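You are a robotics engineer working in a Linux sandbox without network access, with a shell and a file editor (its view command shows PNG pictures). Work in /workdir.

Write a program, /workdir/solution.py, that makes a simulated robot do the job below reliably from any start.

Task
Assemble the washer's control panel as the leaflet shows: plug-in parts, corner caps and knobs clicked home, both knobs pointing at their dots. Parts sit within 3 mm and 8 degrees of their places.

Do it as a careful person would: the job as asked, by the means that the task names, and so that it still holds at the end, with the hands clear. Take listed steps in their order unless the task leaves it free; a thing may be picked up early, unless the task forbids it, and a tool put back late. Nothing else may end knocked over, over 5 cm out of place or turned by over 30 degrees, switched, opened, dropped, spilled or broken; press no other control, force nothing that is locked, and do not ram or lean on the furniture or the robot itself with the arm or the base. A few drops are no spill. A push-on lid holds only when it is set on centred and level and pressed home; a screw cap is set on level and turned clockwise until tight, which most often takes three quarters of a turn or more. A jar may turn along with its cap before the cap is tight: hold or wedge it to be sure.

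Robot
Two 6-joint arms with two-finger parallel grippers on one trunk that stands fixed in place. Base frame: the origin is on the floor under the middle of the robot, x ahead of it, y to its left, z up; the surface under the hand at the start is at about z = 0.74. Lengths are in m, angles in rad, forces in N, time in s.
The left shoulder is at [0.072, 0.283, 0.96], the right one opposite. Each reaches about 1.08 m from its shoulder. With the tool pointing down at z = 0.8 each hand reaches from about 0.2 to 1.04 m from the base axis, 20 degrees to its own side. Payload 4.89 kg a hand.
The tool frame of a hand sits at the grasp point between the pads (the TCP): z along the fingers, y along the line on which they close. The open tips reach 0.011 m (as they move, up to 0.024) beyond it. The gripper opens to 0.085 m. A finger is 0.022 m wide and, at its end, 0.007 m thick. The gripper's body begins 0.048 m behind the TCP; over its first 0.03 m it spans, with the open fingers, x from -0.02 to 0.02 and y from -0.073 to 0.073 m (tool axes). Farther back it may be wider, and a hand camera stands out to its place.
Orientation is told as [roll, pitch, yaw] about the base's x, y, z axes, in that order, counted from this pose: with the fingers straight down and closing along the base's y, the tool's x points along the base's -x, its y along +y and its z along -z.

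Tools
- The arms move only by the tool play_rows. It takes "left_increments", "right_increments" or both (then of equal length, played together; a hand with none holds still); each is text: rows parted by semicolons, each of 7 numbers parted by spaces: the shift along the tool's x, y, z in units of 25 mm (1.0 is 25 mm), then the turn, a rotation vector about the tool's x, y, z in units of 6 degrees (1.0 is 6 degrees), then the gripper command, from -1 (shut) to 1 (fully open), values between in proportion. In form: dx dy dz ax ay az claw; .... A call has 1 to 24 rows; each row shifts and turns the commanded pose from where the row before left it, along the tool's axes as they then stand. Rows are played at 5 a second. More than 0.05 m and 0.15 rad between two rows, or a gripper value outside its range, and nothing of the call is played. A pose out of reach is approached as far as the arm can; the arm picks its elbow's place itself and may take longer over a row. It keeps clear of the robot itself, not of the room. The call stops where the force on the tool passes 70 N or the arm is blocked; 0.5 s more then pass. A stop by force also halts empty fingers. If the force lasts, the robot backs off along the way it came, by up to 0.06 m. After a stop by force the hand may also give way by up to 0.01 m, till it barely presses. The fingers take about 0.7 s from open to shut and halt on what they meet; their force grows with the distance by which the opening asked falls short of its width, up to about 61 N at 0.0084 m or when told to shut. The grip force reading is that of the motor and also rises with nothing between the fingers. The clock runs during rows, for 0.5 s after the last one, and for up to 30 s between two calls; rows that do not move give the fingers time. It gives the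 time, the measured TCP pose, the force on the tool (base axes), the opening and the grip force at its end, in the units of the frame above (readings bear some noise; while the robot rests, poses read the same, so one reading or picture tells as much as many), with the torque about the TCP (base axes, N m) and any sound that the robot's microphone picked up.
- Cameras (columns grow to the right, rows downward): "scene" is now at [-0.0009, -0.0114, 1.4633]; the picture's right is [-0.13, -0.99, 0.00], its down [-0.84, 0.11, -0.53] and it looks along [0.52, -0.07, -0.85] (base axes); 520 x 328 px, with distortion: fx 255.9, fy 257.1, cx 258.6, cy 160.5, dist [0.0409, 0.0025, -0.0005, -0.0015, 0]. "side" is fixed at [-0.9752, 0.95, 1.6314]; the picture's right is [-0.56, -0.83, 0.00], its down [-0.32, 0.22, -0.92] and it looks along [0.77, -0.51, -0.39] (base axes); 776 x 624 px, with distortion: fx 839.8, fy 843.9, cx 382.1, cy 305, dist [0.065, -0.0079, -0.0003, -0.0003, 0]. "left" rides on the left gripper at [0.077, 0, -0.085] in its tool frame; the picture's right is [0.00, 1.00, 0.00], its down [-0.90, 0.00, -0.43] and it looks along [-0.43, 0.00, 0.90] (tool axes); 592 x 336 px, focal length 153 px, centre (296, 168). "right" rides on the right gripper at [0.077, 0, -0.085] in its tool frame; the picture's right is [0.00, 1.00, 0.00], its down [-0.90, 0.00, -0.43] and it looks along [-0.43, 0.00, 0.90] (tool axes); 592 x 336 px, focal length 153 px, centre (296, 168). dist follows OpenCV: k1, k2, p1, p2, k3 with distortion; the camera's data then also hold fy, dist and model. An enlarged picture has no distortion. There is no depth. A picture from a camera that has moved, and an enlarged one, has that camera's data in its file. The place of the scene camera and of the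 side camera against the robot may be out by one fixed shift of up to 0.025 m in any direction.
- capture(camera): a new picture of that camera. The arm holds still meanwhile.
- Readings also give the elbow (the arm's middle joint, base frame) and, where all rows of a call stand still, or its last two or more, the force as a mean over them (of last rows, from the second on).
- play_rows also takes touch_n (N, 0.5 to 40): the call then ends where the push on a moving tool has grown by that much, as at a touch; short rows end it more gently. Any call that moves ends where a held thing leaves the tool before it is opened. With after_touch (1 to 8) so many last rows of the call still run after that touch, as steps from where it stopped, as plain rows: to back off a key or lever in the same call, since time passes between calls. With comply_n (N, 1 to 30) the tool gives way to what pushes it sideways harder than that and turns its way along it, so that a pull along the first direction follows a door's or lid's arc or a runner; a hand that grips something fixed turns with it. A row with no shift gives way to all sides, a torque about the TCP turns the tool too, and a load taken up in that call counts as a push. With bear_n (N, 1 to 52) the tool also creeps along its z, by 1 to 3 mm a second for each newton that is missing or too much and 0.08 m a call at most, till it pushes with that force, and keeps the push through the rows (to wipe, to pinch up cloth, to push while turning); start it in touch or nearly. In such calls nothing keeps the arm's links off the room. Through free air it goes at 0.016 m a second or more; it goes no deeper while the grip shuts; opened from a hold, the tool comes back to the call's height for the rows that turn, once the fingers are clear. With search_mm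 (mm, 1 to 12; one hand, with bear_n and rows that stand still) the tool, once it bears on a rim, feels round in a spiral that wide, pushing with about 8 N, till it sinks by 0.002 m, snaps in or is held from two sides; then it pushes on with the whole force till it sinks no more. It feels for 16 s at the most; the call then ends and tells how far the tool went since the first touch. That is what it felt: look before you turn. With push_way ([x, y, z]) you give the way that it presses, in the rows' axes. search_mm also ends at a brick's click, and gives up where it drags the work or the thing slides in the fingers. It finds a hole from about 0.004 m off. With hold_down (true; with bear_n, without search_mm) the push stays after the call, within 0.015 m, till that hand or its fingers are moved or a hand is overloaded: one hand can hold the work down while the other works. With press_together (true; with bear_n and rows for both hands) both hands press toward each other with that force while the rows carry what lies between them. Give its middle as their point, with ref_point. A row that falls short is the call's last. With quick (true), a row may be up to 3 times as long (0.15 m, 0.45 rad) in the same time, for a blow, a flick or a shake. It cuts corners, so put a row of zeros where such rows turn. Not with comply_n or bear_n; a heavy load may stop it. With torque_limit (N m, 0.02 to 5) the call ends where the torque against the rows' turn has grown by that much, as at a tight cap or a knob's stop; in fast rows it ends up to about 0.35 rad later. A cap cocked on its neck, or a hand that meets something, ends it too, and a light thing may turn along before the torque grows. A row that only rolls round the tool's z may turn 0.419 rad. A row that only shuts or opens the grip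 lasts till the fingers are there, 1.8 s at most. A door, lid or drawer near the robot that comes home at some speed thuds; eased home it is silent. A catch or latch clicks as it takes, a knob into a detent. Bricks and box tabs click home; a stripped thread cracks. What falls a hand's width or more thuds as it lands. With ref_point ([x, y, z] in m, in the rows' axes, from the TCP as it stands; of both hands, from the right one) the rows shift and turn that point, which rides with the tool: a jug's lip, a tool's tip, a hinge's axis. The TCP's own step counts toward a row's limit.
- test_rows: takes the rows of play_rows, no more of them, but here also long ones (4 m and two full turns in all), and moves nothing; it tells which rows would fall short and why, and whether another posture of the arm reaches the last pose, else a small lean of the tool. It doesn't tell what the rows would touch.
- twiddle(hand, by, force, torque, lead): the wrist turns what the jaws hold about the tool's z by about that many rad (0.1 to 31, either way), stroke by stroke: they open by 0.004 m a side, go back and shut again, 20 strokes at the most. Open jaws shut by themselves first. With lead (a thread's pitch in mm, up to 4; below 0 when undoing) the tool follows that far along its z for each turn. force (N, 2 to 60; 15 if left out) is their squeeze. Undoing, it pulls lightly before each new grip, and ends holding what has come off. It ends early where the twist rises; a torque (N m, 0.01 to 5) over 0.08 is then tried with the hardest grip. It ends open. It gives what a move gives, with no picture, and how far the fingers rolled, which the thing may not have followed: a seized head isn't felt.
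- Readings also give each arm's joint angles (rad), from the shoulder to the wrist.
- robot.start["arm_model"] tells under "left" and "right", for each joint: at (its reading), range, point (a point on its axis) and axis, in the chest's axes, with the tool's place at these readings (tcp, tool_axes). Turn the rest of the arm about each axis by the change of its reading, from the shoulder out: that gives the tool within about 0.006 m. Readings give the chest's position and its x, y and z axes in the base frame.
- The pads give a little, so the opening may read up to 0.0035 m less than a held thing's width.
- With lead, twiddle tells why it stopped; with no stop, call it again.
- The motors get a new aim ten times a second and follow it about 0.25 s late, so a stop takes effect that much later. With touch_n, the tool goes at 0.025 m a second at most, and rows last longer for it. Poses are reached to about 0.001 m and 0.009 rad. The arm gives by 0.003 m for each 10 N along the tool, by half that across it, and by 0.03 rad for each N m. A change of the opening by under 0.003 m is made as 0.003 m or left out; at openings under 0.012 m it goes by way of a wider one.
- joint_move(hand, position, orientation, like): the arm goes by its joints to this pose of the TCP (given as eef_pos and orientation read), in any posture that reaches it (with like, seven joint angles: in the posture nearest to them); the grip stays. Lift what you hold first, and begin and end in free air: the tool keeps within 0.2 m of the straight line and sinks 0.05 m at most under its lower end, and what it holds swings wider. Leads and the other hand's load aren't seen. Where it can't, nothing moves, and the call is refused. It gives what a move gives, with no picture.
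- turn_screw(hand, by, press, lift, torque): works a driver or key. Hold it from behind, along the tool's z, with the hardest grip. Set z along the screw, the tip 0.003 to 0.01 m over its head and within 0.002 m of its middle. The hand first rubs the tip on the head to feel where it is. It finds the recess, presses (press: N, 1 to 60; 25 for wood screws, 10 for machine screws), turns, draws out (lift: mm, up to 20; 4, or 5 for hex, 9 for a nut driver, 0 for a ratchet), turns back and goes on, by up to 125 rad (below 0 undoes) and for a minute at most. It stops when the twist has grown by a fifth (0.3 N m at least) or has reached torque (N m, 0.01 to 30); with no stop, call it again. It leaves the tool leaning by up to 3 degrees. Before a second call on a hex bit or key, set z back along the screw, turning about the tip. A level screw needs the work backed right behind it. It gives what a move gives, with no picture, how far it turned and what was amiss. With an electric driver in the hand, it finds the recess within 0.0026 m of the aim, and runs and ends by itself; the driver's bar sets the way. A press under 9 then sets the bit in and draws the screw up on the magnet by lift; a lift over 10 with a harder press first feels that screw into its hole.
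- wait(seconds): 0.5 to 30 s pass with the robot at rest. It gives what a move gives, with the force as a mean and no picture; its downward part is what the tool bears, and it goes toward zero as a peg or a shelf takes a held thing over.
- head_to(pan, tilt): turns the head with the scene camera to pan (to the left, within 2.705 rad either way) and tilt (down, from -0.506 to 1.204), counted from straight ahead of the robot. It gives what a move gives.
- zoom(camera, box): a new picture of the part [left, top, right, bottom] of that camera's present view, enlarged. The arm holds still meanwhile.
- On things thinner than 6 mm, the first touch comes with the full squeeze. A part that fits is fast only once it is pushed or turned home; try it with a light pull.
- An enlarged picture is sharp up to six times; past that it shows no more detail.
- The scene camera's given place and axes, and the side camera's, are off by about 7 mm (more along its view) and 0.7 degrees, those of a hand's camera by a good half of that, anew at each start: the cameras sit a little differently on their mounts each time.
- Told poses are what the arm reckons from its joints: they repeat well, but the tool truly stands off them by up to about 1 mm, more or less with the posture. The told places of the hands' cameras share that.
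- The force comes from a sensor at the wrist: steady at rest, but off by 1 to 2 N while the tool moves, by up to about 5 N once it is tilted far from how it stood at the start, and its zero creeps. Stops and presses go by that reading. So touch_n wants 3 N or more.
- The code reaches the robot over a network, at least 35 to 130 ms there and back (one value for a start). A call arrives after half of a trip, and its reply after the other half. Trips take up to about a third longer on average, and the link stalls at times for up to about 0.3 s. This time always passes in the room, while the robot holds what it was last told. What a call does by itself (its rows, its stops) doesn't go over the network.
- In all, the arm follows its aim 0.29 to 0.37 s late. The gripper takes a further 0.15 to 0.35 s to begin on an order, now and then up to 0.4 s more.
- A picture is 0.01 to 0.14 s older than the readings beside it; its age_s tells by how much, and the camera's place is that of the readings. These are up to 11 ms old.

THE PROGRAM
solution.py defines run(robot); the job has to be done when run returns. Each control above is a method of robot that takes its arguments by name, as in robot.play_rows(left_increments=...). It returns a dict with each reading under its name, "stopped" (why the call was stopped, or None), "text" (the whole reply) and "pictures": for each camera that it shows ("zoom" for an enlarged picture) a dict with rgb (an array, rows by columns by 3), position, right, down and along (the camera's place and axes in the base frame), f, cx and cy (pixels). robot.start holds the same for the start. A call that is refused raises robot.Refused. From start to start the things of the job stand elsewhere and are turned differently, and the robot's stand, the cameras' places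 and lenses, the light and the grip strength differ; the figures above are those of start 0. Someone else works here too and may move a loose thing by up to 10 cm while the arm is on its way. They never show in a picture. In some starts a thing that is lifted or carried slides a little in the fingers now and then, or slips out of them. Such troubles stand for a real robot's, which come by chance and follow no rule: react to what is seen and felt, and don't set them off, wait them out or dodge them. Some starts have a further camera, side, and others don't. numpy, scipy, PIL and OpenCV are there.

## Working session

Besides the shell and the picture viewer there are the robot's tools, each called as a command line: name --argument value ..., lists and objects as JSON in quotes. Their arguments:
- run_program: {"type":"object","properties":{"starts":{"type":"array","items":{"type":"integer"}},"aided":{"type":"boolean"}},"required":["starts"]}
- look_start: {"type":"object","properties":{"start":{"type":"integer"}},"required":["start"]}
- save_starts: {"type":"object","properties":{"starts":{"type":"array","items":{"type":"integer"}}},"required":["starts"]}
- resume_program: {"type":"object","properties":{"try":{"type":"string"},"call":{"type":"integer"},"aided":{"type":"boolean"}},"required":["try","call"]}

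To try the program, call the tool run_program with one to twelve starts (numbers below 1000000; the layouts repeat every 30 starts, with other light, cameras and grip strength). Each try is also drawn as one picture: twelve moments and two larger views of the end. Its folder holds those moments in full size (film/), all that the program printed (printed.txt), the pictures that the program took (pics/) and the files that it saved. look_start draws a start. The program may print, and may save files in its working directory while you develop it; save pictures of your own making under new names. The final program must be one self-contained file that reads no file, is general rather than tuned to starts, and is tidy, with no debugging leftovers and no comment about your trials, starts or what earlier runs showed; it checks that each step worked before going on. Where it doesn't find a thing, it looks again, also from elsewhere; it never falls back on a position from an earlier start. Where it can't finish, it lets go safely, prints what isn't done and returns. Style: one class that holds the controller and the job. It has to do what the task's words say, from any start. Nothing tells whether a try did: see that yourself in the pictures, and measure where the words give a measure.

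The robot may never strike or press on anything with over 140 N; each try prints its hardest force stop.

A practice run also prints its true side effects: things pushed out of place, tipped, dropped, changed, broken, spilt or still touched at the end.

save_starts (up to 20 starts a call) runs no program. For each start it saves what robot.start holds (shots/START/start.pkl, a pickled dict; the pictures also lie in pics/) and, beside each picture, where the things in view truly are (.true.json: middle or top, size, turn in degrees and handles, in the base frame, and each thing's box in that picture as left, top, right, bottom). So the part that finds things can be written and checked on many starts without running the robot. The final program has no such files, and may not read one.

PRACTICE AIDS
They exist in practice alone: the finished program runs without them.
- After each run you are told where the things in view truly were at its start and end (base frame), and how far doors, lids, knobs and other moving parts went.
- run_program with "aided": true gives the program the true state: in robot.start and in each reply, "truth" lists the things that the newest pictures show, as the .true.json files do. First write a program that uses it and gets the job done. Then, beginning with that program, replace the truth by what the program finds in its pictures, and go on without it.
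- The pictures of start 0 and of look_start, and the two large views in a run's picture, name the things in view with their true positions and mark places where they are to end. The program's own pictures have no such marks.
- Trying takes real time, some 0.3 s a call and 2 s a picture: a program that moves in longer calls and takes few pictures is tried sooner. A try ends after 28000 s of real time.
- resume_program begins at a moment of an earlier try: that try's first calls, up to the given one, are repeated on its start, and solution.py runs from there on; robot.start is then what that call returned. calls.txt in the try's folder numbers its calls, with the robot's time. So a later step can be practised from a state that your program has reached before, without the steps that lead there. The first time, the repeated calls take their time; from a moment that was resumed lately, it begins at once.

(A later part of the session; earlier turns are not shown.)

View /workdir/v/a.png

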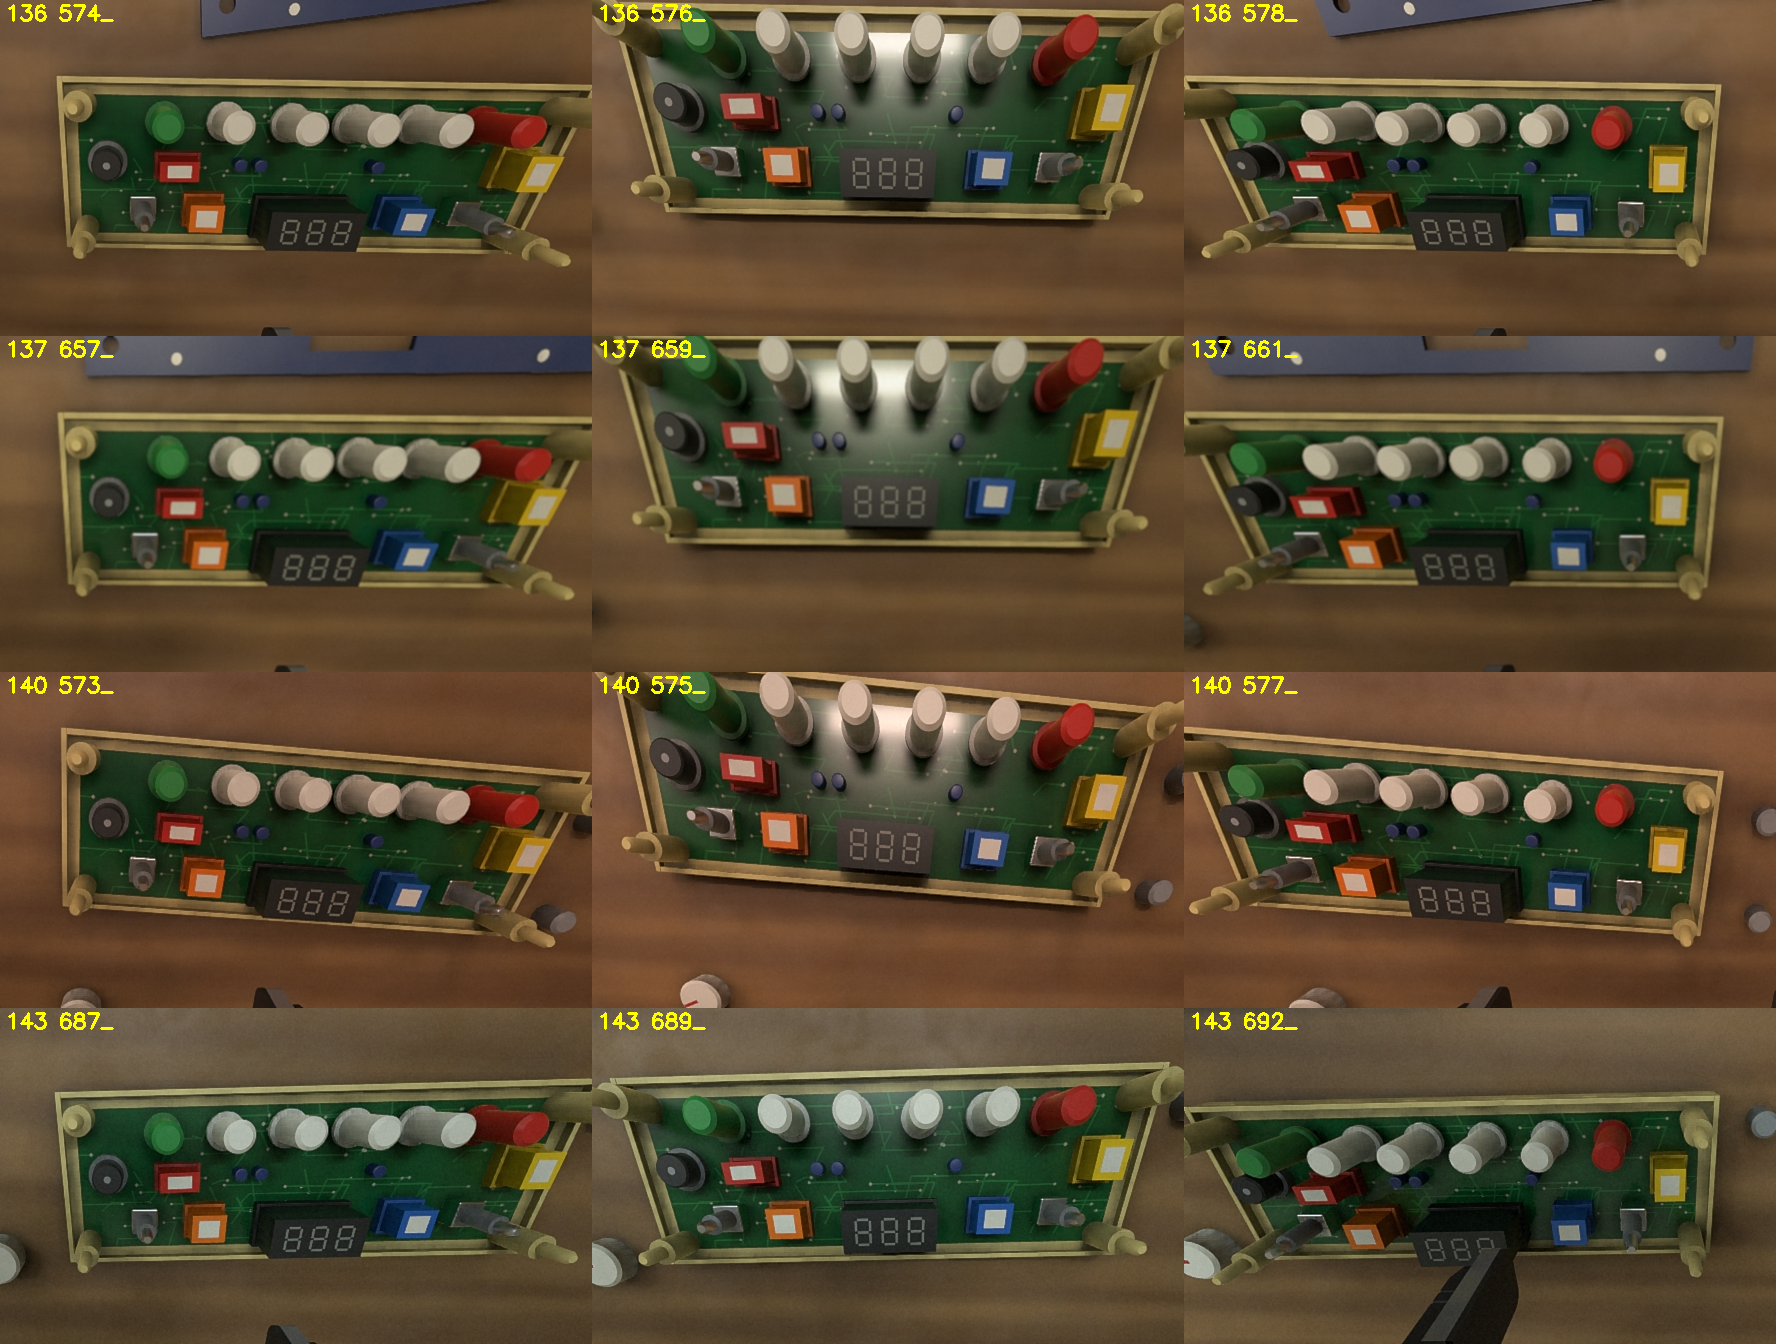

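View /workdir/runs/040_start143/film.png

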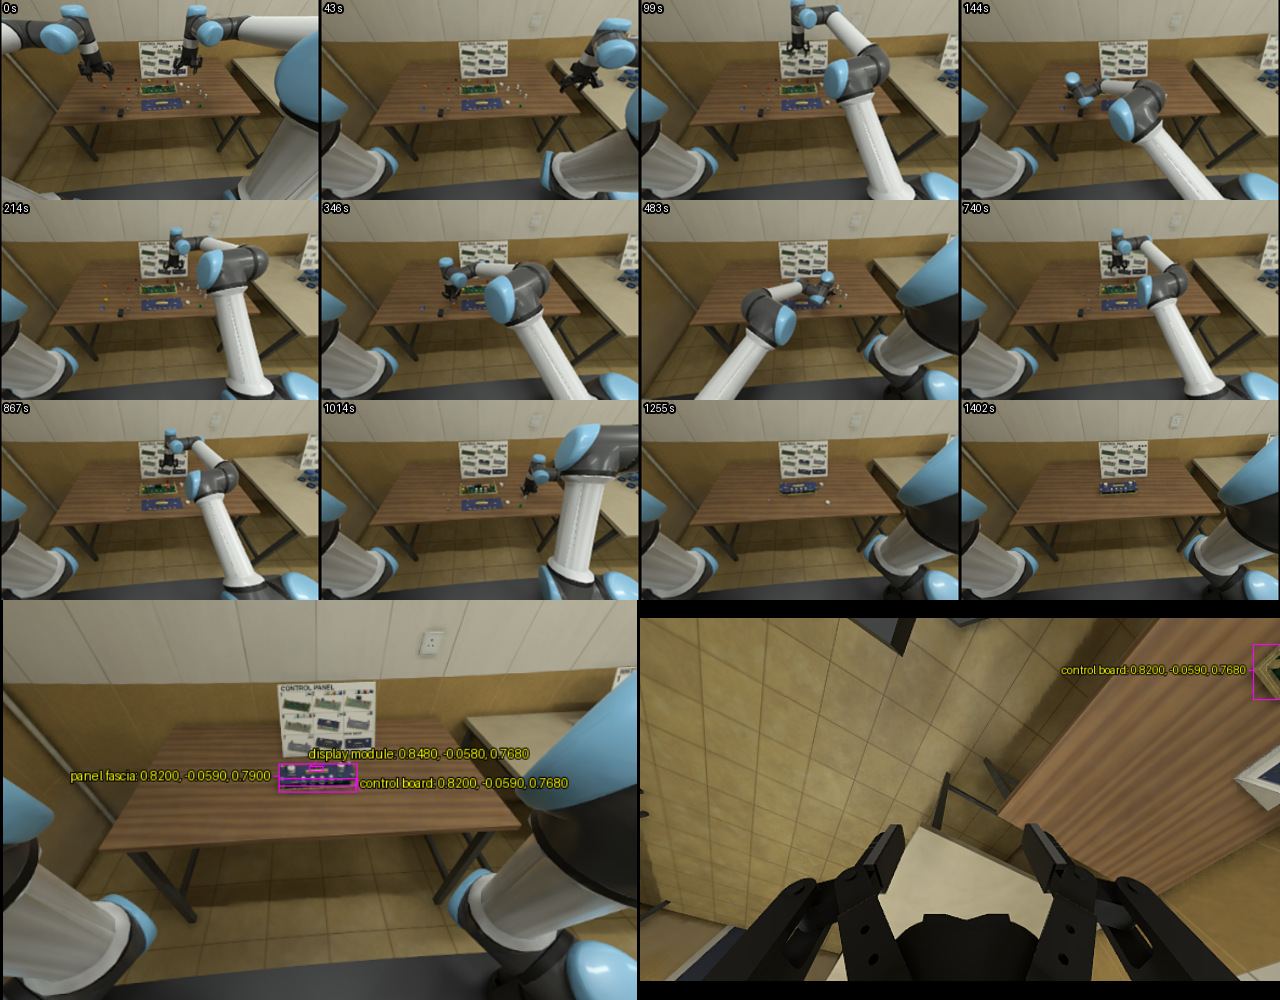

